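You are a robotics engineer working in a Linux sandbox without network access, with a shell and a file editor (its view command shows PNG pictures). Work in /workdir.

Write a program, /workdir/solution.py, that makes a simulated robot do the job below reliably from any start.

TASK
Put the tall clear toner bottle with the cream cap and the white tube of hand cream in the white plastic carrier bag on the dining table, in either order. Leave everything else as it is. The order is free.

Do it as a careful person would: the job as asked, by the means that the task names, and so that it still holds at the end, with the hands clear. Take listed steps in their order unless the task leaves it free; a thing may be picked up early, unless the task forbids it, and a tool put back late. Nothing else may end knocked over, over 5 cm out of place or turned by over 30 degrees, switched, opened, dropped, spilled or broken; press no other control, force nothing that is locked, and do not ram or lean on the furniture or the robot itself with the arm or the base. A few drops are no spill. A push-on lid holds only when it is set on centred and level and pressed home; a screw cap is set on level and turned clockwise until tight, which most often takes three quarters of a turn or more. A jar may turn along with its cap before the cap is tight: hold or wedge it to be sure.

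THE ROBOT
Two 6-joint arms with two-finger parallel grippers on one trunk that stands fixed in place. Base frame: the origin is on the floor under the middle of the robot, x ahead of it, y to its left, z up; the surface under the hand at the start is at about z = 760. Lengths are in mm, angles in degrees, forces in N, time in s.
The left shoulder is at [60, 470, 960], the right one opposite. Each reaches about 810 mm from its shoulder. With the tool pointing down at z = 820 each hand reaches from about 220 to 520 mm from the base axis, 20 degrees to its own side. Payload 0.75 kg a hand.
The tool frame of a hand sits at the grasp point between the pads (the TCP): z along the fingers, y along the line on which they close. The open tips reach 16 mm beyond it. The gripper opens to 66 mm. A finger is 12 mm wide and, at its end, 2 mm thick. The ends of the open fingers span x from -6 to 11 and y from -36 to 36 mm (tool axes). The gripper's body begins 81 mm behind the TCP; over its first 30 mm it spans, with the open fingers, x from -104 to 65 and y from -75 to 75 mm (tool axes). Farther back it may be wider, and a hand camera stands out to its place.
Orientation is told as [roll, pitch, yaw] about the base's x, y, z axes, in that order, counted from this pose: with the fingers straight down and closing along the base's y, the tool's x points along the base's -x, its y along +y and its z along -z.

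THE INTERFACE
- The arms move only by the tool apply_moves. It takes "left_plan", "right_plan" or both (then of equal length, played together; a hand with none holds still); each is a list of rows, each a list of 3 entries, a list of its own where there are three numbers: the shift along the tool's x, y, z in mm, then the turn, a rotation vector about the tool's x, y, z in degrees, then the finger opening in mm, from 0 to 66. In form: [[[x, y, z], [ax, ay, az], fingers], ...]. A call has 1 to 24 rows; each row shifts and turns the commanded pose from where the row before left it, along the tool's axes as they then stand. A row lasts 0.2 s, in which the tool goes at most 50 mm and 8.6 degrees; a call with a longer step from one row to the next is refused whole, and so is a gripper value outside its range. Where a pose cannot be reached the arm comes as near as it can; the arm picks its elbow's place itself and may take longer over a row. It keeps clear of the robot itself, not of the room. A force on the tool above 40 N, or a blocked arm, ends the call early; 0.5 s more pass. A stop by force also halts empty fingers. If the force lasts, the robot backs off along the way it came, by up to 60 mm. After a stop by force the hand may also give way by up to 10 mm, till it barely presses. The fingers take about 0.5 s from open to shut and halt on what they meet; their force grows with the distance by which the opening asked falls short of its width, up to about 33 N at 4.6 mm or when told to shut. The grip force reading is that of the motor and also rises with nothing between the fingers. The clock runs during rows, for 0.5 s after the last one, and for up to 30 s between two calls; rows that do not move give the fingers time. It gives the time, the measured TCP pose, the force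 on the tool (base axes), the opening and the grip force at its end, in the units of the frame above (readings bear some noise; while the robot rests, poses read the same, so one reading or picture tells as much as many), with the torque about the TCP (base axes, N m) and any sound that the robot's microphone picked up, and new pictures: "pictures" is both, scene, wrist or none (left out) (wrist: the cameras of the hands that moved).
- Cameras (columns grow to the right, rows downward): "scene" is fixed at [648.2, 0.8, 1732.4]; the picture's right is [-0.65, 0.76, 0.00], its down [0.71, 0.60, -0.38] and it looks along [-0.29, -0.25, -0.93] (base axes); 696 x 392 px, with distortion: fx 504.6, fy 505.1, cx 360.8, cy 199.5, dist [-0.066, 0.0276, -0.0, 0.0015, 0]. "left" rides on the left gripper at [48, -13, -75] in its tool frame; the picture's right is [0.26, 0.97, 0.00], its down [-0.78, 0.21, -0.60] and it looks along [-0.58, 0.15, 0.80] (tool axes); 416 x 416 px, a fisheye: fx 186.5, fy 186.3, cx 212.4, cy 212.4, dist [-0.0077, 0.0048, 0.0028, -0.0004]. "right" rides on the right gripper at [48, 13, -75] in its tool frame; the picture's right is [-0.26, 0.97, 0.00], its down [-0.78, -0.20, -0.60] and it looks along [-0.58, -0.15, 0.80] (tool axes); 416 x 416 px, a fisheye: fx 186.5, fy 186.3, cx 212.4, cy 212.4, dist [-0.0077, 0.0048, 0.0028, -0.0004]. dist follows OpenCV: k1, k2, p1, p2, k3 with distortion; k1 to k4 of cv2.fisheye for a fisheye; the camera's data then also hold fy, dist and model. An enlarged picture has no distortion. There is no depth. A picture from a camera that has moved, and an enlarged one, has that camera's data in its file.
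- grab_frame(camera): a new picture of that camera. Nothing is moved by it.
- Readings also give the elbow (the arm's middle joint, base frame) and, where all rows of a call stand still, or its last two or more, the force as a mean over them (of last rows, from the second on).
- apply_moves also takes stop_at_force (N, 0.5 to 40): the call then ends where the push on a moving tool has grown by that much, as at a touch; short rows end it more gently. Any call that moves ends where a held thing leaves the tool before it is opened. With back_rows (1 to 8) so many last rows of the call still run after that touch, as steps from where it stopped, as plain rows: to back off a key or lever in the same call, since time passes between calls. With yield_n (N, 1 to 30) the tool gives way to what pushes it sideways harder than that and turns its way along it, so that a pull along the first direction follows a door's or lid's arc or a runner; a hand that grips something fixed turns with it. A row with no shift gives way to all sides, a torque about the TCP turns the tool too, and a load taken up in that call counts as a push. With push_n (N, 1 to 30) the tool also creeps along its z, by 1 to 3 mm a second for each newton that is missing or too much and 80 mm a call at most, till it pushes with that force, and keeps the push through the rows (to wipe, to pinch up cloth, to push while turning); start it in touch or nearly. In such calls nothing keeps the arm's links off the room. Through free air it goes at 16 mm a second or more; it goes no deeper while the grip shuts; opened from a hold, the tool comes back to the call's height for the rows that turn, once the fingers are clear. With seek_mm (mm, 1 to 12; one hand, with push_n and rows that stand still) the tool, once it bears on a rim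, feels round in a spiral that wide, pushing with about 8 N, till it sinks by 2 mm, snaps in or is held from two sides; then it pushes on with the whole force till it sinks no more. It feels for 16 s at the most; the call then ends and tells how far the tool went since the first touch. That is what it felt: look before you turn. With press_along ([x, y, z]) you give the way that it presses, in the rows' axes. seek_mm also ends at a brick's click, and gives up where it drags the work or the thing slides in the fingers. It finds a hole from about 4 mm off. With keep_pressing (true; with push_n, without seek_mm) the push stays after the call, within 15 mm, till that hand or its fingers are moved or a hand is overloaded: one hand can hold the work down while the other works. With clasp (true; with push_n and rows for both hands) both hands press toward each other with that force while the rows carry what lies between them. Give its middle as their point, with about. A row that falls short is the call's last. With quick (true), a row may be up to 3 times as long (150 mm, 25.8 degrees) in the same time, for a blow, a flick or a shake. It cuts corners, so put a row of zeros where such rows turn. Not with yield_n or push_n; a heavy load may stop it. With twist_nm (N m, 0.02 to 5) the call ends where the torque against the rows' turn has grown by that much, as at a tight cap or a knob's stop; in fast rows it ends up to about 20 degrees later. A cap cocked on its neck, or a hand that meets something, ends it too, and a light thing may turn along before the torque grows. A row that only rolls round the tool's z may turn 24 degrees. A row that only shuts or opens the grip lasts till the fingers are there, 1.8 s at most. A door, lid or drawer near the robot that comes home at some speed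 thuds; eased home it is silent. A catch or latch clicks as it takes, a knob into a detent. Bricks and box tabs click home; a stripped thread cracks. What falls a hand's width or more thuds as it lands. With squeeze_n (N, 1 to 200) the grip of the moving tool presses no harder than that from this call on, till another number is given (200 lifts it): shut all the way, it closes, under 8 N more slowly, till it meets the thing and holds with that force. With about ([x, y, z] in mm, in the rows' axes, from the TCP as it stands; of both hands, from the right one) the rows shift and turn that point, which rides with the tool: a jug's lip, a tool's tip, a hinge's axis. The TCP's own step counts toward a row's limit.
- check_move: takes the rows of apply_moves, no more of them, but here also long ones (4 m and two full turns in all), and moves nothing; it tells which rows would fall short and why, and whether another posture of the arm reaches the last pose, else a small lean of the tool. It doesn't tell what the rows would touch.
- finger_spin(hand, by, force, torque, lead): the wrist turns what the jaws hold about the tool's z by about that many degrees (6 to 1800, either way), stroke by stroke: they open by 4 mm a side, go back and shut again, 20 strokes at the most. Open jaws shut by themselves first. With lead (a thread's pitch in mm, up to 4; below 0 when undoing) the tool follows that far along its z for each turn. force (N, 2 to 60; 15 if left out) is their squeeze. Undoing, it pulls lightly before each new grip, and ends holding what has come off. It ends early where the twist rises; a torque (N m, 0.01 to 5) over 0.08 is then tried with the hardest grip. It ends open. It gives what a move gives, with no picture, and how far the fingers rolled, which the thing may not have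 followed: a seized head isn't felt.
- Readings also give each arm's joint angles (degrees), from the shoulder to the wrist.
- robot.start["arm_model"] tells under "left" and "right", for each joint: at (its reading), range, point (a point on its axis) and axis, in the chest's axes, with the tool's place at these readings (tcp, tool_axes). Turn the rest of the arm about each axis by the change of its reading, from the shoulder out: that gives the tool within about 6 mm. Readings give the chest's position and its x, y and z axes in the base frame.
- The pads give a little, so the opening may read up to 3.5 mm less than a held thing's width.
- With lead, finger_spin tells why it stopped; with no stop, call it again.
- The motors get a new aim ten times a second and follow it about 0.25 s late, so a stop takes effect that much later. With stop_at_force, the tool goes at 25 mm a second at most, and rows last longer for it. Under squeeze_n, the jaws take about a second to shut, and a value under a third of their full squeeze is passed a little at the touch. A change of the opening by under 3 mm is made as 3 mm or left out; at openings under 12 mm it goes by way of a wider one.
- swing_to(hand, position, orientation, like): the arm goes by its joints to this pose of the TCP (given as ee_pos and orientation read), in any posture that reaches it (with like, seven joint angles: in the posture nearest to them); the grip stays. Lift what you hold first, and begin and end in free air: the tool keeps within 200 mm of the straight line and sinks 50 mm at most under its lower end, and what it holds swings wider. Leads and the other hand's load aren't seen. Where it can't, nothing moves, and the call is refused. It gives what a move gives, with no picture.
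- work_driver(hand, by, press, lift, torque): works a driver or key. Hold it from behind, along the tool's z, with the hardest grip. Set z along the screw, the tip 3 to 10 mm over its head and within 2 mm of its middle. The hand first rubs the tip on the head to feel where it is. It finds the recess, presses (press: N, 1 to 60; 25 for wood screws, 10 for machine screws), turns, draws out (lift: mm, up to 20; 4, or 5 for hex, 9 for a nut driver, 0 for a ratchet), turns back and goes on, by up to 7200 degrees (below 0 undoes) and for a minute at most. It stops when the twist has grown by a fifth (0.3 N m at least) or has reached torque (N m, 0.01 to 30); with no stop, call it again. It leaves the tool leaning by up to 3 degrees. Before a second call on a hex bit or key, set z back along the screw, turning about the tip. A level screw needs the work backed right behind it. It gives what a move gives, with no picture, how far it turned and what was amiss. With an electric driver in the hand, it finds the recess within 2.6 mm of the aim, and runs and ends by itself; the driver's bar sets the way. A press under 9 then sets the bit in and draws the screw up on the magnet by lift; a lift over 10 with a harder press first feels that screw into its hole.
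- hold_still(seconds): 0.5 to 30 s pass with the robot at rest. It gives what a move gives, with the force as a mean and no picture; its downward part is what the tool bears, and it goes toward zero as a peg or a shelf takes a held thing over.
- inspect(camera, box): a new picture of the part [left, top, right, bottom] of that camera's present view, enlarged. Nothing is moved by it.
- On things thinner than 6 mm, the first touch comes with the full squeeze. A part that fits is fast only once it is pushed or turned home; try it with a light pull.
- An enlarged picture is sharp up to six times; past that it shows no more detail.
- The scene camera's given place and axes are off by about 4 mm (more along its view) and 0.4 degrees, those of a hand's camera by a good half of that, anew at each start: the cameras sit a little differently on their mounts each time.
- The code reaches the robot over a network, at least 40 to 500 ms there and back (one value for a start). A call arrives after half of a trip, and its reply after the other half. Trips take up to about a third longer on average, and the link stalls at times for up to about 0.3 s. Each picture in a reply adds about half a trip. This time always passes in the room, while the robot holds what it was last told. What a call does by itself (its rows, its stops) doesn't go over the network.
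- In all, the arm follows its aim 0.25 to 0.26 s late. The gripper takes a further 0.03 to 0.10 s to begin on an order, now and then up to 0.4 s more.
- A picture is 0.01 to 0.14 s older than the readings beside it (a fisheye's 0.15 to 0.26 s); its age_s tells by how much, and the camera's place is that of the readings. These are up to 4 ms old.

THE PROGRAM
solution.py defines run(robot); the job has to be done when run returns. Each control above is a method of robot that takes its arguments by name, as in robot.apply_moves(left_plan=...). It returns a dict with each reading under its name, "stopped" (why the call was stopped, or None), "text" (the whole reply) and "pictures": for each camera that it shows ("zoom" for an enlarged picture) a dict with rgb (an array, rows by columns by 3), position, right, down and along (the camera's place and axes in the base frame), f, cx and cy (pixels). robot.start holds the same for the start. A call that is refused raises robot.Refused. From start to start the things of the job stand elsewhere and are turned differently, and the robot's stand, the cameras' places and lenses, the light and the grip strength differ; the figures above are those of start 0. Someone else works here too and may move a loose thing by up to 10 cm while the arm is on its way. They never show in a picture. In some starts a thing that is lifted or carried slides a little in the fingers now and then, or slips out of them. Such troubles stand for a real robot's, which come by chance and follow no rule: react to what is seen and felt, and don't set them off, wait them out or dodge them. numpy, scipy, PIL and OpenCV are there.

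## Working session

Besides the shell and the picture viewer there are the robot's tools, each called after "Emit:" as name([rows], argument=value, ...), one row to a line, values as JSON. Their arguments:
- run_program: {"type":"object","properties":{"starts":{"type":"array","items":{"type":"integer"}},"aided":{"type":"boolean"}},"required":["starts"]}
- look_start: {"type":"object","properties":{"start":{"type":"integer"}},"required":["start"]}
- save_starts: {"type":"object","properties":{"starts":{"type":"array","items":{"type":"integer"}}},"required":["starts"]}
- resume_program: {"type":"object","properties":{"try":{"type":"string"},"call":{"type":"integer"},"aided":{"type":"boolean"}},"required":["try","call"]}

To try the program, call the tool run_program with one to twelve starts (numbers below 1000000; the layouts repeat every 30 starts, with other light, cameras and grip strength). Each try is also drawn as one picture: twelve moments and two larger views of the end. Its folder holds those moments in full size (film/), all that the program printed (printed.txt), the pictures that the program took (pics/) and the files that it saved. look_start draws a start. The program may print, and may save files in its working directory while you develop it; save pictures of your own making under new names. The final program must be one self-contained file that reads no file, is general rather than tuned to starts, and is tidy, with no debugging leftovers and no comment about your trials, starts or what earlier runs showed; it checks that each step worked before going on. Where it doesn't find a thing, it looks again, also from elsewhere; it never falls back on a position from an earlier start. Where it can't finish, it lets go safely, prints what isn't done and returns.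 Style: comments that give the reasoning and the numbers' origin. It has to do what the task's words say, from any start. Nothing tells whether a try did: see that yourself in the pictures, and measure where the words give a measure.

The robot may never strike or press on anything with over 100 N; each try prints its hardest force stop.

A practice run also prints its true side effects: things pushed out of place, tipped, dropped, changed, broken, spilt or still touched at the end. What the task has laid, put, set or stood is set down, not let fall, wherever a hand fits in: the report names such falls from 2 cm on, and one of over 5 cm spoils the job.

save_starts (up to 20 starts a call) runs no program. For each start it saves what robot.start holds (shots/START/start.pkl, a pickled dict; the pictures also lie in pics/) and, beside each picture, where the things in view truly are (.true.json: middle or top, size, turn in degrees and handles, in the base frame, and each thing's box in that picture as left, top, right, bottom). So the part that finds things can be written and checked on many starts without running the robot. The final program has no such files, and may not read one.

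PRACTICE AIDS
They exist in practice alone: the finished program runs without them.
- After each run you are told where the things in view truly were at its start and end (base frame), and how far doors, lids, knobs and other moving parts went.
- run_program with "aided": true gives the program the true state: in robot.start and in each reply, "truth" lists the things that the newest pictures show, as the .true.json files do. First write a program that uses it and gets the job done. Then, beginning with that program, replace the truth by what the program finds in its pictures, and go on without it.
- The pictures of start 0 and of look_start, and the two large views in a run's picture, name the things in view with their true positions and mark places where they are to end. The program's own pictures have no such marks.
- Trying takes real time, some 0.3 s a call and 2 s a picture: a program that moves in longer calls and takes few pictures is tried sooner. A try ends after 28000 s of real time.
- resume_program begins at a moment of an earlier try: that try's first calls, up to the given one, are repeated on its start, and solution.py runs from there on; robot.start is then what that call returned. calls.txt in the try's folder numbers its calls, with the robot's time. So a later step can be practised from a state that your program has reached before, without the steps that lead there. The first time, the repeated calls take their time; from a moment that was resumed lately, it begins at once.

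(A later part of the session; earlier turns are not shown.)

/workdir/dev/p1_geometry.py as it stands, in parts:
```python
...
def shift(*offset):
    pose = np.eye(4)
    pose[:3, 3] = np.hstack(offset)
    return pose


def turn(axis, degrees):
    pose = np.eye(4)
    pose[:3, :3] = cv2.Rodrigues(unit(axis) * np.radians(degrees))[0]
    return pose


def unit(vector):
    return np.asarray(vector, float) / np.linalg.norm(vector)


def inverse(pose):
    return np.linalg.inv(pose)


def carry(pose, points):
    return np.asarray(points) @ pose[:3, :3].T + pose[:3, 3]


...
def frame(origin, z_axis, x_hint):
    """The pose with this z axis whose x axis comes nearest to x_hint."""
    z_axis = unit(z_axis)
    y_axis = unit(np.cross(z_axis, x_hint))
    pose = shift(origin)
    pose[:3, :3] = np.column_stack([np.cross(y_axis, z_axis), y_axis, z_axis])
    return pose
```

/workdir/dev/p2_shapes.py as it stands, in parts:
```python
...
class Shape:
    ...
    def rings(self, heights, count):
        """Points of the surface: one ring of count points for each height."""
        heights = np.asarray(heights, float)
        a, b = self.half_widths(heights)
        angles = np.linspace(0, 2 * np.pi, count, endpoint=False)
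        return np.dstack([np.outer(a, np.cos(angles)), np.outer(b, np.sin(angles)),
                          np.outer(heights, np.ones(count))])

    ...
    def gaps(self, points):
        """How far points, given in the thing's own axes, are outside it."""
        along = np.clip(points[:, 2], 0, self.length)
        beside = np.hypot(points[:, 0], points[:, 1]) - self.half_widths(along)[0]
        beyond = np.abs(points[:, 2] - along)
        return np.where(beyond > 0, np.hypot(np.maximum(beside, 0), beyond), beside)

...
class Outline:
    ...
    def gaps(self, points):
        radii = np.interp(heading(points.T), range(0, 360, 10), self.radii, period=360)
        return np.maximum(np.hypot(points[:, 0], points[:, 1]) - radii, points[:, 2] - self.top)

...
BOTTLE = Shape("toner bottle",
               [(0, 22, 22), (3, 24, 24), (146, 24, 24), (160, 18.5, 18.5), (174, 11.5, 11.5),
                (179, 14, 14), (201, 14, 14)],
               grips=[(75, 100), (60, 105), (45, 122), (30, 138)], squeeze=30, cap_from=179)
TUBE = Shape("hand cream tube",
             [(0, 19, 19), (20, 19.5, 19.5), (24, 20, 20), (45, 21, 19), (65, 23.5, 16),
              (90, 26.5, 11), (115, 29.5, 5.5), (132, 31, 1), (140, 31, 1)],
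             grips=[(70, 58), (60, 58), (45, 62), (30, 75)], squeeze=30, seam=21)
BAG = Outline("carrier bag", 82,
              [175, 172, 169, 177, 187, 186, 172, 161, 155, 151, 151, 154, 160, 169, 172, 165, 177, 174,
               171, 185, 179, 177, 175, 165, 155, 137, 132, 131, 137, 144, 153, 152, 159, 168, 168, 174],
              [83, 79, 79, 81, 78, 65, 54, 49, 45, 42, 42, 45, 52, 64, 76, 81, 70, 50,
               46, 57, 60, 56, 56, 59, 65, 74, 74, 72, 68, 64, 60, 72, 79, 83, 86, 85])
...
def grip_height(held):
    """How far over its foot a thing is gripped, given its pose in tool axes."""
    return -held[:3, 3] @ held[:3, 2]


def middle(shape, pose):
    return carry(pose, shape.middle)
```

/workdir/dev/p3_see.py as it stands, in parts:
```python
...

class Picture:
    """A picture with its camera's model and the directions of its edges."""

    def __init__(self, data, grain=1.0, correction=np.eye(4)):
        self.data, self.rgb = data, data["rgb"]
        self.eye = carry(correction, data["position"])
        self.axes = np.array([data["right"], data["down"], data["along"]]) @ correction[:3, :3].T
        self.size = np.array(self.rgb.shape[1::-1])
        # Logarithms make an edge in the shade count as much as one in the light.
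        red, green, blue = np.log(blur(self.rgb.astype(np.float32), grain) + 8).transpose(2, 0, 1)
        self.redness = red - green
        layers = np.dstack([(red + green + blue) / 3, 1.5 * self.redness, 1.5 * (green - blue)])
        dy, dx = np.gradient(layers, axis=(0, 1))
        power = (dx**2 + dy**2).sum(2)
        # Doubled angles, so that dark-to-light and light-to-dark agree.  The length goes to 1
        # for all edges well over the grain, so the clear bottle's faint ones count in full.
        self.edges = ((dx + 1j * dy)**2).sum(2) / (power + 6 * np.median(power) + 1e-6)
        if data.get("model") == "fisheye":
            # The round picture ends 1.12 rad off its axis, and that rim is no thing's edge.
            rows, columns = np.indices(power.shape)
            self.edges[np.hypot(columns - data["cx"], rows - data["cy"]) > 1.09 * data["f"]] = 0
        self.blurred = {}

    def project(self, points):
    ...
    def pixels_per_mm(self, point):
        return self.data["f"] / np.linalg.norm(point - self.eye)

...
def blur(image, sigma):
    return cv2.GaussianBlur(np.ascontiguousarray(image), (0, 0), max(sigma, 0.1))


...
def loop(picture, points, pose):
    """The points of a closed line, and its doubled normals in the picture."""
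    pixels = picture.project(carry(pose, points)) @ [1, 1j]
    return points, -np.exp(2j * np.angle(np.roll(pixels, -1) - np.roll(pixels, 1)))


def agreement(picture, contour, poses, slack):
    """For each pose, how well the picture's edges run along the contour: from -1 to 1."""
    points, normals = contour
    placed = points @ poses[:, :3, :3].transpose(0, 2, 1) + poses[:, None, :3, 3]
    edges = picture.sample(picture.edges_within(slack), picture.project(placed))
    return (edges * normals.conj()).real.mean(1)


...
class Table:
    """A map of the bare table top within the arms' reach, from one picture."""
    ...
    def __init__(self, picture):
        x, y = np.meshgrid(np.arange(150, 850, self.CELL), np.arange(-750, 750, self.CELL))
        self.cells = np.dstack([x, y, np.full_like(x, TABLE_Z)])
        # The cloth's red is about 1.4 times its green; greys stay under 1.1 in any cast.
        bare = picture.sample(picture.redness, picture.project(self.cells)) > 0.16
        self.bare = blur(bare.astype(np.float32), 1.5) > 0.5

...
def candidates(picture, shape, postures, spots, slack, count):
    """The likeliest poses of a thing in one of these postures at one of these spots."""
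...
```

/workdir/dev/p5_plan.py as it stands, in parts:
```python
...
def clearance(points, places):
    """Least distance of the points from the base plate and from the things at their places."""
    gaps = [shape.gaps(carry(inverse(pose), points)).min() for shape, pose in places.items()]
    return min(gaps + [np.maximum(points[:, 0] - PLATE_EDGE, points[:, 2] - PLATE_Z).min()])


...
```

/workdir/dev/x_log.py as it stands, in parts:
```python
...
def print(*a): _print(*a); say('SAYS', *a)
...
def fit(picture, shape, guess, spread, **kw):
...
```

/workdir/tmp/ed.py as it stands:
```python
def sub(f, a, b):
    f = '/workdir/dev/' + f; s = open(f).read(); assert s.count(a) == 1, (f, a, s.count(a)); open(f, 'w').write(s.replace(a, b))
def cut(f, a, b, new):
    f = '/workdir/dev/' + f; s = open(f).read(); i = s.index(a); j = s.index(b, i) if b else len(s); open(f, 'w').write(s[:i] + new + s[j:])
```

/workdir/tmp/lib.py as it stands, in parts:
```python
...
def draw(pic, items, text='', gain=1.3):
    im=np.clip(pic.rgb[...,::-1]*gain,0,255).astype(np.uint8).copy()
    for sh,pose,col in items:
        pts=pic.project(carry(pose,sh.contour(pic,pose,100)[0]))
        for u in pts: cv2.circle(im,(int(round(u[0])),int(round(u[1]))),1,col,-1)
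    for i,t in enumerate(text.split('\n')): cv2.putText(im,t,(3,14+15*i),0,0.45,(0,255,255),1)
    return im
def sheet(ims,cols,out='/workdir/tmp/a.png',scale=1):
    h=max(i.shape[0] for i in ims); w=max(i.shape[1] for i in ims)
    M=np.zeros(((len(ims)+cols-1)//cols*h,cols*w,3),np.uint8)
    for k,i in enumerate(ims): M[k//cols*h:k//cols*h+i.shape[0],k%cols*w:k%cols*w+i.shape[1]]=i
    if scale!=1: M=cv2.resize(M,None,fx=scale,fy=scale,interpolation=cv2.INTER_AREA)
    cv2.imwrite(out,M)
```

View /workdir/tmp/a.png

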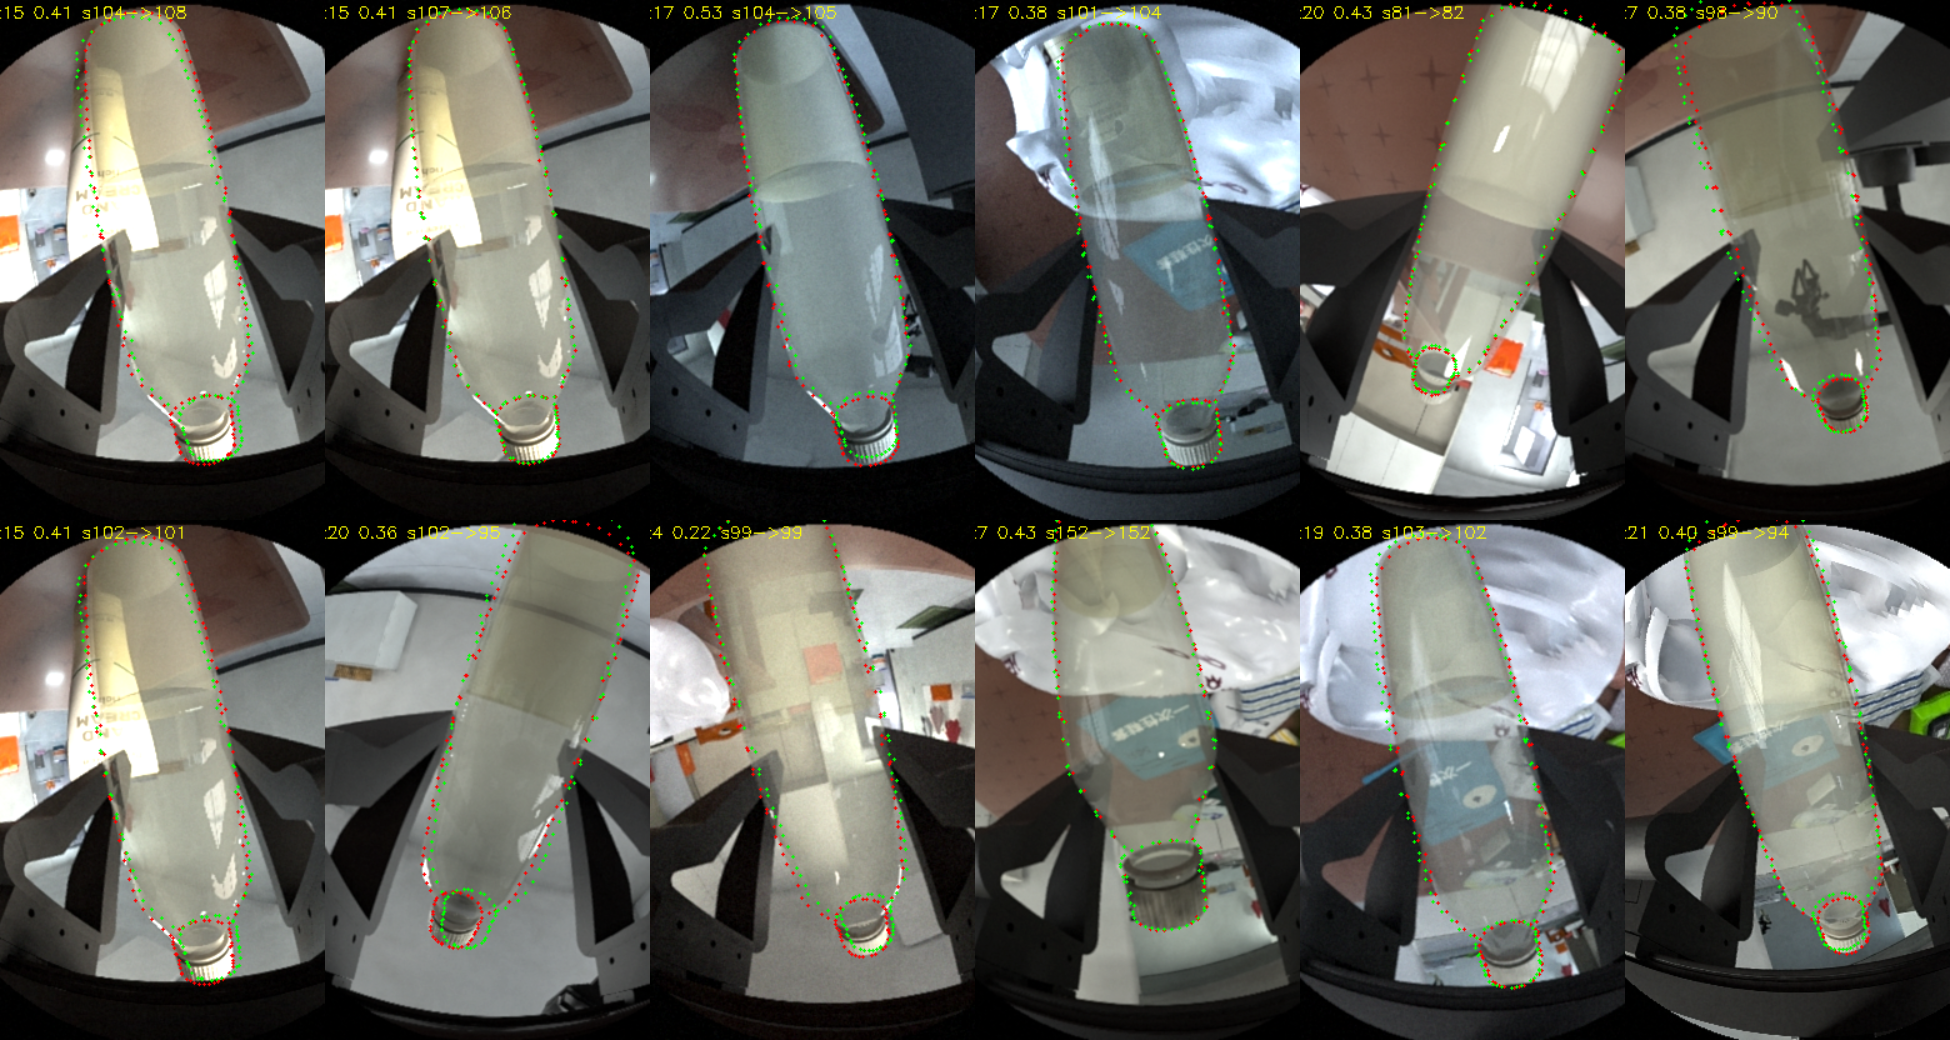

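```bash
cd /workdir && cat > tmp/g3.py <<'P'
exec(open('/workdir/tmp/lib.py').read())
for f in sorted(glob.glob('runs/01[57]_start*/log.pkl')):
    L=pickle.load(open(f,'rb')); k=0; out=[]
    for who,name,d,guess,spread,kw,score,pose,T,tool,w in L['fits']:
        if who[-2:]==['pick','sight'] and name=='toner bottle' and k<3:
            k+=1; p=Picture(d,1.5); sc=[]
            hs=np.arange(50,130,1.0)
            for h in hs:
                ring,n=loop(p,BOTTLE.rings([h],60)[0]*[.96,.96,1],pose)
                c=ring[:,:2]@unit(carry(inverse(pose),p.eye)-Z*h)[:2]
                sc.append([agreement(p,(ring[m],n[m]),pose[None],1)[0] for m in (c>12,c<-12)])
            sc=np.array(sc); out.append(f"near {hs[sc[:,0].argmax()]:.0f} {sc[:,0].max():.2f} far {hs[sc[:,1].argmax()]:.0f} {sc[:,1].max():.2f}")
    print(f[5:-8],' | '.join(out))
P
python3 tmp/g3.py
```

```text
015_start11 near 92 0.25 far 75 0.59 | near 88 0.27 far 75 0.59 | near 90 0.23 far 77 0.56
015_start15 near 92 0.17 far 76 0.31 | near 91 0.06 far 76 0.13 | near 129 0.11 far 74 0.16
015_start17 near 94 0.15 far 76 0.28 | near 78 0.12 far 76 0.20 | near 76 0.11 far 75 0.18
015_start20 near 73 0.28 far 65 0.38 | near 73 0.26 far 69 0.37 | near 77 0.28 far 74 0.36
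015_start4 near 87 0.14 far 84 0.17 | near 88 0.17 far 87 0.13 | near 75 0.15 far 82 0.17
015_start7 near 76 0.23 far 69 0.33 | near 76 0.24 far 72 0.33 | near 76 0.24 far 73 0.36
017_start16 near 78 0.10 far 72 0.11 | near 91 0.13 far 73 0.14 | near 84 0.18 far 85 0.18
017_start19 near 75 0.19 far 58 0.15 | near 75 0.19 far 75 0.18 | near 119 0.21 far 120 0.27
017_start2 near 76 0.16 far 70 0.18 | near 74 0.17 far 70 0.20 | near 75 0.21 far 73 0.19
017_start21 near 77 0.14 far 71 0.17 | near 77 0.12 far 73 0.19 | near 76 0.16 far 73 0.22
017_start25 near 83 0.53 far 77 0.62 | near 78 0.49 far 75 0.51 | near 78 0.45 far 76 0.38
017_start26 near 75 0.74 far 88 0.64 | near 119 0.73 far 117 0.76 | near 114 0.73 far 72 0.75
017_start27 near 76 0.07 far 71 0.06 | near 77 0.08 far 72 0.08 | near 75 0.09 far 74 0.10
017_start28 near 75 0.15 far 69 0.22 | near 74 0.17 far 70 0.21 | near 76 0.13 far 73 0.19
017_start3 near 76 0.19 far 70 0.23 | near 75 0.20 far 71 0.24 | near 75 0.19 far 73 0.20
017_start4 near 88 0.11 far 53 0.15 | near 89 0.16 far 89 0.16 | near 78 0.15 far 83 0.16
017_start7 near 78 0.22 far 71 0.35 | near 76 0.22 far 72 0.32 | near 78 0.27 far 75 0.31
017_start9 near 99 0.06 far 99 0.06 | near 99 0.06 far 99 0.08 | near 101 0.06 far 111 0.07
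```

```bash
cd /workdir && cat > tmp/g4.py <<'P'
exec(open('/workdir/tmp/lib.py').read())
D=pickle.load(open('tmp/inhand.pkl','rb'))
base={}
def measure(p,shape,held,slides):
    spread=[8,1.5,6,1 if shape.is_round else 8,8,1.5]
    ways=[held]
    if not shape.is_round: ways.append(frame(held[:3,3],held[:3,2],X))
    res=[]
    for way,slid in product(ways,slides):
        s,h=fit(p,shape,way@shift(0,0,-slid),spread,pivot=np.zeros(3),draws=3000)
        res.append((s-0.03*bool(slid),h,slid))
    return res
for run,name,d,guess,w,who,c,tilt in D:
    shape=BOTTLE if name[0]=='t' else TUBE
    if who=='pick': base[run,name]=(guess,c)
    g,c0=base[run,name]
    t=time.time(); res=measure(Picture(d,2),shape,g,(0,20,40,60)); s,h,_=max(res,key=first)
    far=max([r[0] for r in res if abs(grip_height(r[1])-grip_height(h))>15],default=0)
    a=h[:3,2]; off=h[:3,3]+grip_height(h)*a
    print(run,name[:3],who[:6],f'w{w} sc{s:.2f}/{far:.2f} ds {grip_height(h)-grip_height(g):.0f} swing {np.degrees(np.arccos(min(1,a@g[:3,2]))):.0f} off {np.round(off)} true {np.round(c-c0)[[0,2]] if who!="pick" else ""}',flush=True)
P
time python3 tmp/g4.py > tmp/g4.out; grep ton tmp/g4.out | cut -c1-110
```

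```text
014_start15 ton pick w42.4 sc0.41/0.17 ds 2 swing 3 off [ 3. -2. -4.] true 
014_start15 ton recove w42.4 sc0.41/0.18 ds 3 swing 3 off [ 3. -2. -5.] true [ 1. -1.]
014_start15 ton recove w42.4 sc0.41/0.17 ds 2 swing 3 off [ 3. -2. -5.] true [ 1. -1.]
014_start15 ton recove w42.4 sc0.41/0.17 ds 2 swing 3 off [ 3. -2. -5.] true [ 1. -1.]
014_start15 ton recove w42.4 sc0.41/0.16 ds 2 swing 3 off [ 3. -2. -6.] true [ 1. -1.]
014_start15 ton recove w42.4 sc0.41/0.23 ds 2 swing 3 off [ 4. -2. -6.] true [ 1. -2.]
014_start15 ton recove w42.4 sc0.40/0.17 ds 2 swing 3 off [ 4. -2. -6.] true [ 0. -2.]
014_start15 ton recove w42.4 sc0.41/0.17 ds 1 swing 3 off [ 4. -2. -6.] true [ 0. -2.]Traceback (most recent call last):
  File "/workdir/tmp/g4.py", line 16, in <module>
    g,c0=base[run,name]
         ~~~~^^^^^^^^^^
KeyError: ('014_start17', 'hand cream tube')

real	0m5.714s
user	0m5.723s
sys	0m0.188s
```

```bash
cd /workdir && sed -i "s/if who=='pick': base\[run,name\]=(guess,c)/if who=='pick' or (run,name) not in base: base[run,name]=(guess,c)/; s/^for run,name,d,guess,w,who,c,tilt in D:/for run,name,d,guess,w,who,c,tilt in D[8:]:/" tmp/g4.py; time python3 tmp/g4.py > tmp/g4.out; sed 's/_start/_/; s/\. / /g; s/\.\]/]/g; s/  */ /g' tmp/g4.out | grep ton | cut -c1-110
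```

```text
014_17 ton pick w44.8 sc0.53/0.33 ds -1 swing 2 off [ 2 -0 -3] true 
014_17 ton recove w44.8 sc0.52/0.34 ds -2 swing 2 off [ 2 -0 -3] true [0 0]
014_17 ton stand w44.8 sc0.40/0.27 ds 2 swing 3 off [ 3 -1 -4] true [ 4 -2]
014_17 ton pick w44.8 sc0.38/0.24 ds -0 swing 3 off [ 2 -0 -3] true 
014_17 ton lay_in w44.8 sc0.37/0.24 ds 2 swing 3 off [ 1 -0 -2] true [ 9 -7]
014_20 ton pick w45.0 sc0.33/0.18 ds -5 swing 4 off [ 0 1 -1] true 
014_20 ton recove w44.8 sc0.39/0.33 ds -3 swing 12 off [-0 0 2] true [ 1 -3]
014_20 ton recove w44.8 sc0.39/0.37 ds 5 swing 11 off [-0 -0 1] true [-0 -3]
014_20 ton recove w44.8 sc0.41/0.35 ds 0 swing 11 off [-0 -1 0] true [-0 -3]
014_20 ton stand w43.5 sc0.30/0.21 ds -6 swing 19 off [-0 0 -2] true [ 4 -7]
014_20 ton pick w42.6 sc0.32/0.24 ds -4 swing 2 off [ 1 1 -4] true 
014_20 ton lay_in w42.6 sc0.36/0.31 ds -4 swing 2 off [ 1 1 -5] true [ 9 -4]
014_7 ton pick w42.4 sc0.37/0.29 ds -8 swing 1 off [ 0 1 -2] true 
014_7 ton lay_in w41.6 sc0.46/0.38 ds -7 swing 1 off [ 1 -1 -5] true [ 9 -7]
015_11 ton pick w44.9 sc0.41/0.36 ds -4 swing 2 off [ 2 -1 -3] true 
015_11 ton lay_in w44.9 sc0.38/0.34 ds -1 swing 2 off [ 1 -1 -2] true [9 1]
015_15 ton pick w42.9 sc0.41/0.19 ds -2 swing 3 off [ 2 -2 -3] true 
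015_15 ton lay_in w42.9 sc0.35/0.23 ds 4 swing 3 off [ 2 -3 -3] true [3 2]
015_17 ton pick w44.8 sc0.53/0.34 ds 4 swing 3 off [ 2 0 -3] true 
015_17 ton lay_in w44.8 sc0.35/0.26 ds 5 swing 5 off [-1 -0 1] true [12 -2]
015_20 ton pick w45.1 sc0.37/0.20 ds -7 swing 3 off [ 0 0 -0] true 
015_20 ton stand w45.1 sc0.35/0.26 ds -6 swing 3 off [ 1 0 -3] true [ 7 -8]
015_20 ton pick w42.6 sc0.33/0.23 ds -6 swing 2 off [ 2 1 -5] true 
015_20 ton lay_in w42.4 sc0.35/0.27 ds -6 swing 1 off [ 2 1 -6] true [10 -5]
015_4 ton pick w42.2 sc0.23/0.15 ds 0 swing 2 off [ 2 -1 -6] true 
015_4 ton lay_in w42.2 sc0.28/0.22 ds -9 swing 2 off [ 1 -1 -4] true [-9 2]
015_7 ton pick w42.6 sc0.36/0.23 ds -7 swing 1 off [ 0 1 -1] true 
015_7 ton lay_in w40.1 sc0.35/0.20 ds 53 swing 16 off [ 7 -1 -12] true [63 15]
015_7 ton recove w40.1 sc0.34/0.18 ds 54 swing 16 off [ 7 -0 -12] true [63 15]
017_16 ton pick w42.3 sc0.27/0.17 ds 1 swing 2 off [ 2 -0 -7] true 
017_16 ton carry_ w42.0 sc0.33/0.21 ds 0 swing 2 off [ 2 -1 -7] true [ 5 -6]
017_19 ton pick w42.2 sc0.33/0.22 ds 1 swing 1 off [ 3 -3 -5] true 
017_19 ton carry_ w42.2 sc0.36/0.26 ds -0 swing 2 off [ 3 -1 -4] true [-2 1]
017_2 ton pick w42.7 sc0.43/0.29 ds -1 swing 1 off [ 1 -1 -3] true 
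017_2 ton carry_ w42.2 sc0.41/0.26 ds -1 swing 1 off [ 1 -3 -3] true [ 4 -5]
017_21 ton pick w41.4 sc0.37/0.23 ds -6 swing 1 off [ 1 1 -2] true 
017_21 ton carry_ w41.1 sc0.40/0.27 ds -4 swing 1 off [ 1 1 -2] true [ 0 -1]
017_25 ton pick w42.0 sc0.37/0.31 ds -10 swing 2 off [ 1 0 -2] true 
017_25 ton carry_ w42.0 sc0.40/0.27 ds -2 swing 2 off [ 1 1 -4] true [-4 10]
017_26 ton pick w44.6 sc0.48/0.29 ds 1 swing 0 off [-1 -1 1] true 
017_26 ton carry_ w44.6 sc0.40/0.27 ds -0 swing 1 off [-1 -1 2] true [-1 9]
017_27 ton pick w41.5 sc0.27/0.18 ds -6 swing 3 off [ 3 -2 -8] true 
017_27 ton carry_ w40.5 sc0.32/0.19 ds 2 swing 1 off [ 3 -2 -12] true [1 0]
017_28 ton pick w42.3 sc0.30/0.22 ds -2 swing 1 off [ 0 -3 -2] true 
017_28 ton carry_ w42.3 sc0.31/0.28 ds 0 swing 1 off [ 0 -3 -1] true [-5 5]
017_3 ton pick w41.0 sc0.23/0.18 ds -2 swing 2 off [ 1 -1 -4] true 
017_3 ton carry_ w41.0 sc0.34/0.27 ds -2 swing 2 off [ 1 -1 -4] true [10 -6]
017_4 ton pick w39.4 sc0.20/0.15 ds 1 swing 14 off [ 9 -0 -16] true 
017_4 ton carry_ w38.8 sc0.26/0.00 ds 26 swing 12 off [ 9 -0 -19] true [-8 -1]
017_7 ton pick w42.8 sc0.37/0.28 ds -10 swing 1 off [ 0 1 -1] true 
017_7 ton carry_ w42.6 sc0.46/0.37 ds -1 swing 2 off [ 1 -0 -3] true [ 9 -5]
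real	1m50.574s
user	1m47.416s
sys	0m3.242s
```

```bash
cd /workdir && sed 's/_start/_/; s/\. / /g; s/\.\]/]/g; s/  */ /g' tmp/g4.out | grep han | cut -c1-110
```

```text
014_17 han recove w22.0 sc0.39/0.29 ds 33 swing 1 off [ 2 -0 -5] true [0 0]
014_17 han stand w21.8 sc0.38/0.32 ds 34 swing 2 off [ 1 -0 -4] true [-0 -1]
014_17 han pick w33.4 sc0.48/0.28 ds -0 swing 2 off [ 2 1 -6] true 
014_17 han lay_in w32.0 sc0.41/0.21 ds 1 swing 3 off [ 2 1 -8] true [10 -6]
014_7 han recove w26.0 sc0.41/0.33 ds 29 swing 5 off [-2 2 4] true [0 0]
014_7 han stand w26.0 sc0.43/0.31 ds 24 swing 11 off [-2 1 7] true [ 0 -2]
014_7 han pick w32.1 sc0.48/0.21 ds -3 swing 2 off [ 2 2 -6] true 
014_7 han lay_in w30.8 sc0.41/0.20 ds -0 swing 3 off [ 2 1 -7] true [7 0]
015_11 han pick w42.1 sc0.65/0.41 ds -1 swing 2 off [ 2 1 -6] true 
015_11 han stand w42.1 sc0.62/0.35 ds -0 swing 2 off [ 2 1 -5] true [3 7]
015_11 han pick w32.5 sc0.54/0.30 ds -3 swing 3 off [ 3 -1 -8] true 
015_11 han lay_in w32.5 sc0.44/0.20 ds -3 swing 3 off [ 3 -2 -7] true [ 12 -12]
015_15 han pick w34.0 sc0.54/0.30 ds -2 swing 2 off [ 3 -2 -7] true 
015_15 han lay_in w33.8 sc0.42/0.27 ds -2 swing 3 off [ 2 -3 -7] true [3 1]
015_17 han pick w37.2 sc0.57/0.35 ds -1 swing 1 off [ 2 -0 -5] true 
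015_17 han lay_in w36.4 sc0.42/0.36 ds -2 swing 2 off [ 2 -1 -5] true [ 6 -6]
015_20 han pick w40.8 sc0.59/0.34 ds -2 swing 3 off [ 2 -1 -6] true 
015_20 han stand w40.8 sc0.64/0.37 ds -3 swing 3 off [ 3 -2 -7] true [-1 -1]
015_20 han pick w36.8 sc0.52/0.38 ds -3 swing 1 off [ 3 2 -8] true 
015_20 han recove w36.8 sc0.54/0.33 ds -2 swing 2 off [ 2 2 -7] true [1 0]
015_20 han pick w37.1 sc0.51/0.36 ds -2 swing 5 off [ 1 2 -3] true 
015_20 han lay_in w37.1 sc0.57/0.29 ds -4 swing 1 off [ 2 2 -7] true [ 6 -2]
015_4 han pick w35.4 sc0.47/0.27 ds 13 swing 2 off [ 0 -1 -1] true 
015_7 han pick w33.2 sc0.46/0.29 ds -2 swing 4 off [ 2 2 -4] true 
015_7 han lay_in w31.2 sc0.45/0.29 ds 0 swing 6 off [ 3 0 -7] true [10 1]
017_16 han pick w31.5 sc0.61/0.43 ds -4 swing 2 off [ 2 1 -7] true 
017_16 han carry_ w19.8 sc0.39/0.36 ds 32 swing 6 off [-0 1 1] true [ 5 -3]
017_16 han carry_ w19.8 sc0.42/0.38 ds 33 swing 2 off [ 1 1 -2] true [ 5 -3]
017_16 han pick w42.3 sc0.55/0.32 ds -2 swing 2 off [ 3 1 -8] true 
017_16 han carry_ w41.4 sc0.47/0.25 ds -4 swing 2 off [ 3 -1 -7] true [ 5 -10]
017_19 han pick w36.5 sc0.42/0.27 ds -0 swing 4 off [ 2 0 -5] true 
017_19 han carry_ w36.5 sc0.46/0.23 ds -1 swing 1 off [ 2 -1 -5] true [ 1 -5]
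017_2 han pick w36.0 sc0.46/0.38 ds 1 swing 0 off [ 4 -2 -7] true 
017_2 han carry_ w34.3 sc0.46/0.38 ds 2 swing 0 off [ 4 -3 -7] true [-1 -1]
017_2 han carry_ w34.3 sc0.45/0.38 ds 1 swing 1 off [ 5 -2 -8] true [ 0 -2]
017_2 han pick w38.4 sc0.66/0.42 ds 14 swing 1 off [ 3 -1 -8] true 
017_2 han recove w10.3 sc0.49/0.22 ds 89 swing 25 off [ 3 -1 -3] true [47 40]
017_2 han recove w10.3 sc0.43/0.14 ds 89 swing 20 off [ 1 -2 -0] true [49 37]
017_2 han recove w10.6 sc0.44/0.12 ds 87 swing 22 off [ 4 -1 -4] true [48 36]
017_2 han recove w10.6 sc0.46/0.31 ds 90 swing 23 off [ 4 -1 -4] true [48 35]
017_2 han recove w10.8 sc0.47/0.12 ds 89 swing 23 off [ 4 -0 -4] true [47 36]
017_21 han pick w43.5 sc0.44/0.33 ds 6 swing 3 off [ 1 -2 -4] true 
017_21 han carry_ w42.9 sc0.50/0.35 ds 6 swing 2 off [ 1 -2 -3] true [5 3]
017_21 han pick w25.5 sc0.50/0.33 ds 11 swing 2 off [ 4 2 -11] true 
017_21 han carry_ w23.7 sc0.45/0.34 ds 13 swing 4 off [ 3 2 -9] true [ 2 -1]
017_21 han carry_ w23.7 sc0.42/0.31 ds 9 swing 10 off [ 2 2 -11] true [ 4 -0]
017_25 han pick w39.2 sc0.51/0.36 ds -1 swing 5 off [ 0 3 -2] true 
017_25 han carry_ w39.2 sc0.58/0.35 ds -3 swing 3 off [ 2 2 -6] true [0 2]
017_26 han pick w36.5 sc0.63/0.39 ds -1 swing 1 off [ 2 -1 -4] true 
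017_26 han carry_ w36.5 sc0.49/0.32 ds -1 swing 2 off [ 1 -0 -3] true [ 4 -4]
017_27 han pick w41.8 sc0.50/0.29 ds -2 swing 0 off [ 3 -1 -7] true 
017_27 han carry_ w41.1 sc0.47/0.31 ds -7 swing 11 off [ 5 -1 -9] true [-3 2]
017_28 han pick w33.3 sc0.49/0.25 ds -1 swing 2 off [ 1 1 -4] true 
017_28 han carry_ w33.3 sc0.40/0.17 ds -2 swing 3 off [ 2 -1 -6] true [-3 0]
017_3 han pick w33.1 sc0.36/0.16 ds -3 swing 2 off [ 3 1 -8] true 
017_3 han carry_ w33.1 sc0.37/0.14 ds -4 swing 3 off [ 3 1 -9] true [ 8 -6]
017_4 han pick w36.4 sc0.51/0.31 ds -1 swing 2 off [ 2 -1 -5] true 
017_4 han carry_ w35.7 sc0.45/0.25 ds -1 swing 2 off [ 1 -1 -2] true [-12 12]
017_7 han pick w32.5 sc0.44/0.29 ds -3 swing 4 off [ 2 2 -5] true 
017_7 han carry_ w30.6 sc0.45/0.32 ds -0 swing 4 off [ 4 1 -7] true [ 3 -3]
017_7 han carry_ w27.9 sc0.44/0.27 ds 3 swing 4 off [ 5 -1 -11] true [14 -9]
017_7 han carry_ w27.9 sc0.42/0.27 ds 1 swing 5 off [ 6 -0 -12] true [16 -6]
```

```bash
cd /workdir && cat > tmp/g5.py <<'P'
exec(open('/workdir/tmp/lib.py').read())
ims=[]
for f in sorted(glob.glob('runs/017_start*/log.pkl')):
    L=pickle.load(open(f,'rb')); B=L.get('bags',[])
    for d,sc,bag,T,todo in ([B[0],B[-1]] if len(B)>1 else []):
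        p=Picture(d,1.5)
        red,green,blue=np.log(blur(p.rgb.astype(np.float32),3)+8).transpose(2,0,1)
        yellow=green-blue
        mask=np.zeros(yellow.shape,np.uint8); cv2.fillPoly(mask,[np.rint(p.project(carry(bag,BAG.rim*[.85,.85,1]))).astype(np.int32)],1)
        y=(yellow-np.median(yellow[mask>0]))*mask
        im=cv2.applyColorMap(np.clip(y*255/0.3,0,255).astype(np.uint8),cv2.COLORMAP_JET)
        cv2.putText(im,f'{f[5:-8]} {len(todo)} {(y>0.08).sum()/p.pixels_per_mm(bag[:3,3])**2:.0f}',(5,30),0,1,(255,255,255),2)
        s=300/max(im.shape[:2]); ims.append(cv2.resize(im,None,fx=s,fy=s,interpolation=cv2.INTER_AREA))
sheet(ims,6)
P
python3 tmp/g5.py
```

```text
(no output)
```

View /workdir/tmp/a.png

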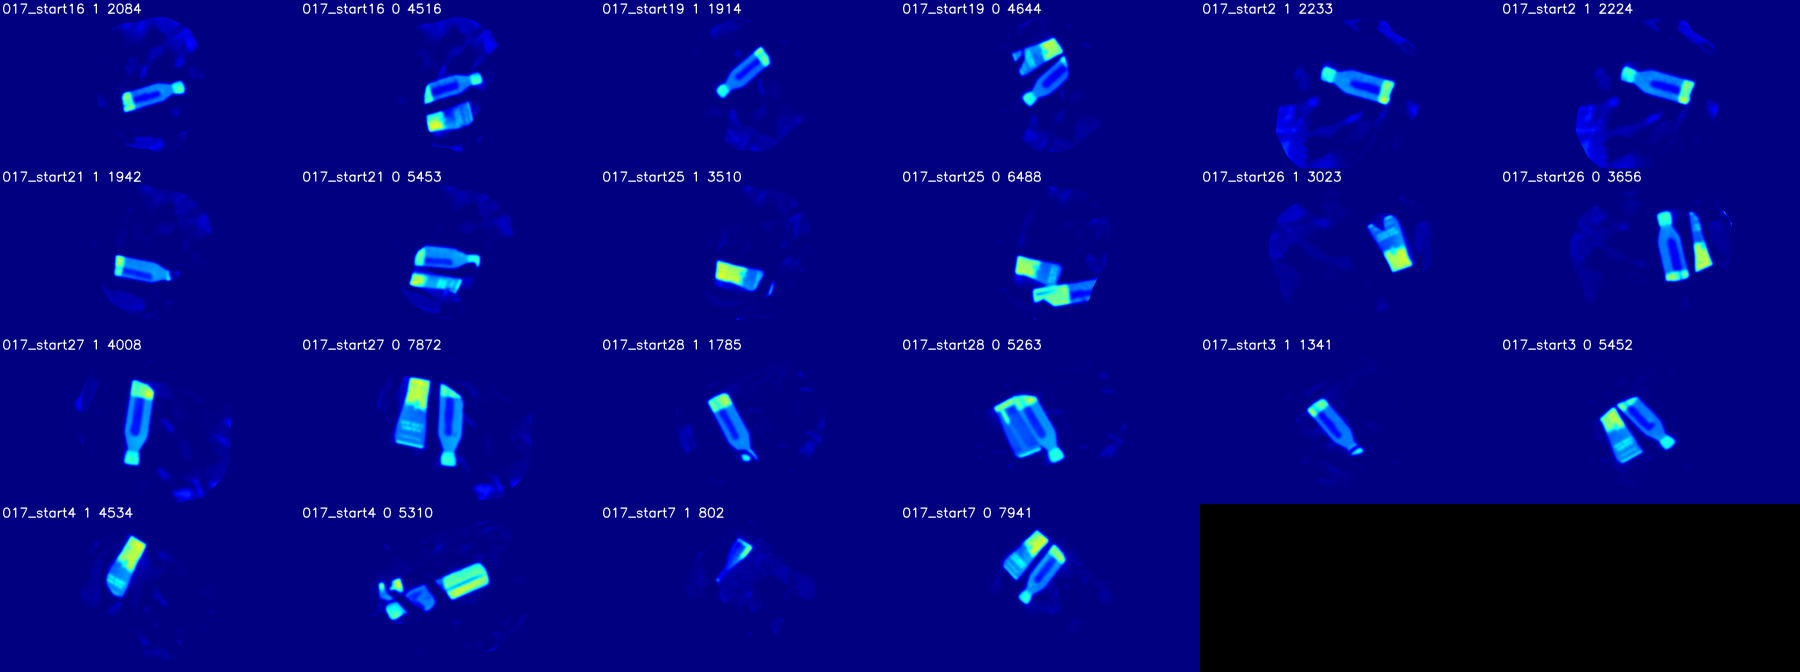

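```bash
cd /workdir && python3 - <<'P'
exec(open('tmp/ed.py').read())
cut('p3_see.py','    def __init__(self, data','        dy, dx =','''    def __init__(self, data, grain, correction=np.eye(4), weights=ALL_SHADES):
        self.data, self.rgb = data, data["rgb"]
        self.eye = carry(correction, data["position"])
        self.axes = np.array([data["right"], data["down"], data["along"]]) @ correction[:3, :3].T
        self.size = np.array(self.rgb.shape[1::-1])
        # Logarithms make an edge in the shade count as much as one in the light.
        red, green, blue = np.log(blur(self.rgb.astype(np.float32), grain) + 8).transpose(2, 0, 1)
        self.redness = red - green
        layers = np.dstack([(red + green + blue) / 3, self.redness, green - blue]) * np.float32(weights)
''')
sub('p3_see.py','class Picture:','''# Weights of brightness, redness and yellowness.  Both things are yellowish and the bag is not,
# so yellowness alone shows them in it without its creases.
ALL_SHADES, YELLOW_ONLY = (1, 1.5, 1.5), (0, 0, 1)


class Picture:''')
P
cat > tmp/g6.py <<'P'
exec(open('/workdir/tmp/lib.py').read())
ims=[]
def lying(shape,edge):
    foot=shape.sections[1,2]
    if edge: pose=frame([-shape.length/2,0,foot],X+0.085*Z,Z)
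    else: pose=frame([-shape.length/2,0,foot],X-(0 if shape.is_round else foot/shape.length)*Z,Y)
    return [turn(Z,yaw)@pose for yaw in range(0,360,8)]
for f in sorted(glob.glob('runs/017_start*/log.pkl')):
    L=pickle.load(open(f,'rb')); B=L.get('bags',[])
    for d,sc,bag,T,todo in ([B[0],B[-1]] if len(B)>1 else []):
        p=Picture(d,float(sys.argv[1]),weights=YELLOW_ONLY); t=time.time()
        cells=Table(Picture(sc,.7)).cells.reshape(-1,3); spots=cells[BAG.gaps(carry(inverse(bag),cells))<-20]
        items=[]; txt=''; places={}
        for shape in (BOTTLE,TUBE):
            post=lying(shape,0)+([] if shape.is_round else lying(shape,1))
            res=[fit(p,shape,g,[6,6,4,0,0,8],draws=2000) for g in candidates(p,shape,post,spots,3,4)]
            res=[r for r in res if not places or clearance(middle(shape,r[1])[None],places)>0] or [(0,np.eye(4))]
            s,P=max(res,key=first); items.append((shape,P,(0,0,255) if shape.is_round else (255,0,0)))
            there=shape.name not in todo
            if there: places[shape]=P
            txt+=f"{shape.name[:3]} {'IN' if there else '--'} {s:.2f} "+(f"{np.round(carry(inverse(bag),middle(shape,P)))} err {np.round(middle(shape,P)-T[shape.name]['centre'])}" if there else '')+' | '
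        print(f[5:-8],txt,f'{time.time()-t:.0f}s',flush=True)
        im=draw(p,items,'',1); s=300/max(im.shape[:2]); ims.append(cv2.resize(im,None,fx=s,fy=s,interpolation=cv2.INTER_AREA))
sheet(ims,6)
P
python3 tmp/g6.py 2.5
```

```text
017_start16 ton IN 0.60 [-25.  19.  25.] err [-4. -4.  1.] | han -- 0.36  |  3s
017_start16 ton IN 0.58 [-7. 23. 23.] err [-4. -6. -1.] | han IN 0.60 [-77.   8.  11.] err [-5. -4. -2.] |  3s
017_start19 ton IN 0.67 [-23.  23.  25.] err [-3. -4.  1.] | han -- 0.33  |  3s
017_start19 ton IN 0.60 [-3. 31. 25.] err [-2. -4.  2.] | han IN 0.63 [-63.  11.  12.] err [-4. -2. -1.] |  3s
017_start2 ton IN 0.62 [-31.  17.  25.] err [3. 1. 1.] | han -- 0.30  |  3s
017_start2 ton IN 0.63 [-31.  16.  22.] err [ 3. -0. -2.] | han -- 0.30  |  3s
017_start21 ton IN 0.47 [-41.  23.  25.] err [-0.  4.  1.] | han -- 0.31  |  3s
017_start21 ton IN 0.50 [-16.  31.  24.] err [-1.  2.  0.] | han IN 0.45 [-67.  11.   8.] err [  3.  -7. -17.] |  3s
017_start25 ton -- 0.36  | han IN 0.57 [-47.  15.   8.] err [-14.  24.  -5.] |  3s
017_start25 ton IN 0.72 [-49. -89.  24.] err [-12.  -2.  -0.] | han IN 0.49 [-37.  21.  10.] err [-12.   9.  -3.] |  3s
017_start26 ton -- 0.33  | han IN 0.57 [-68.   1.  13.] err [-7. -1.  0.] |  3s
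017_start26 ton IN 0.64 [-29.  24.  24.] err [-7. -4.  1.] | han IN 0.52 [-84.   2.  23.] err [ 0.  6. 10.] |  3s
017_start27 ton IN 0.67 [-28.  24.  24.] err [ 2. -2.  1.] | han -- 0.00  |  3s
017_start27 ton IN 0.60 [-5. 31. 23.] err [ 3. -2. -1.] | han IN 0.66 [-74.  20.  11.] err [ 0. 11. -2.] |  3s
017_start28 ton IN 0.51 [-29.  20.  24.] err [-0.  3. -0.] | han -- 0.34  |  3s
017_start28 ton IN 0.55 [-14.  18.  23.] err [ 1. -0. -0.] | han IN 0.55 [-60.  14.   9.] err [  1.   4. -10.] |  3s
017_start3 ton IN 0.47 [-32.  45.  23.] err [ 6. 14. -1.] | han -- 0.35  |  3s
017_start3 ton IN 0.64 [-2. 29. 24.] err [ 8. -6.  0.] | han IN 0.69 [-60.  13.  10.] err [ 9. -4. -3.] |  3s
017_start4 ton -- 0.43  | han IN 0.61 [-78.  18.   9.] err [-10.  27.  -4.] |  3s
017_start4 ton IN 0.66 [-20.   2.  22.] err [-6.  9. -3.] | han IN 0.41 [ -14. -109.   25.] err [144.   0.  12.] |  3s
017_start7 ton -- 0.32  | han IN 0.54 [-63.  12.  27.] err [  4. -13.   2.] |  3s
017_start7 ton IN 0.61 [-28.  27.  23.] err [ 3. -7. -0.] | han IN 0.61 [-88.  11.   9.] err [ 3.  1. -4.] |  3s
```

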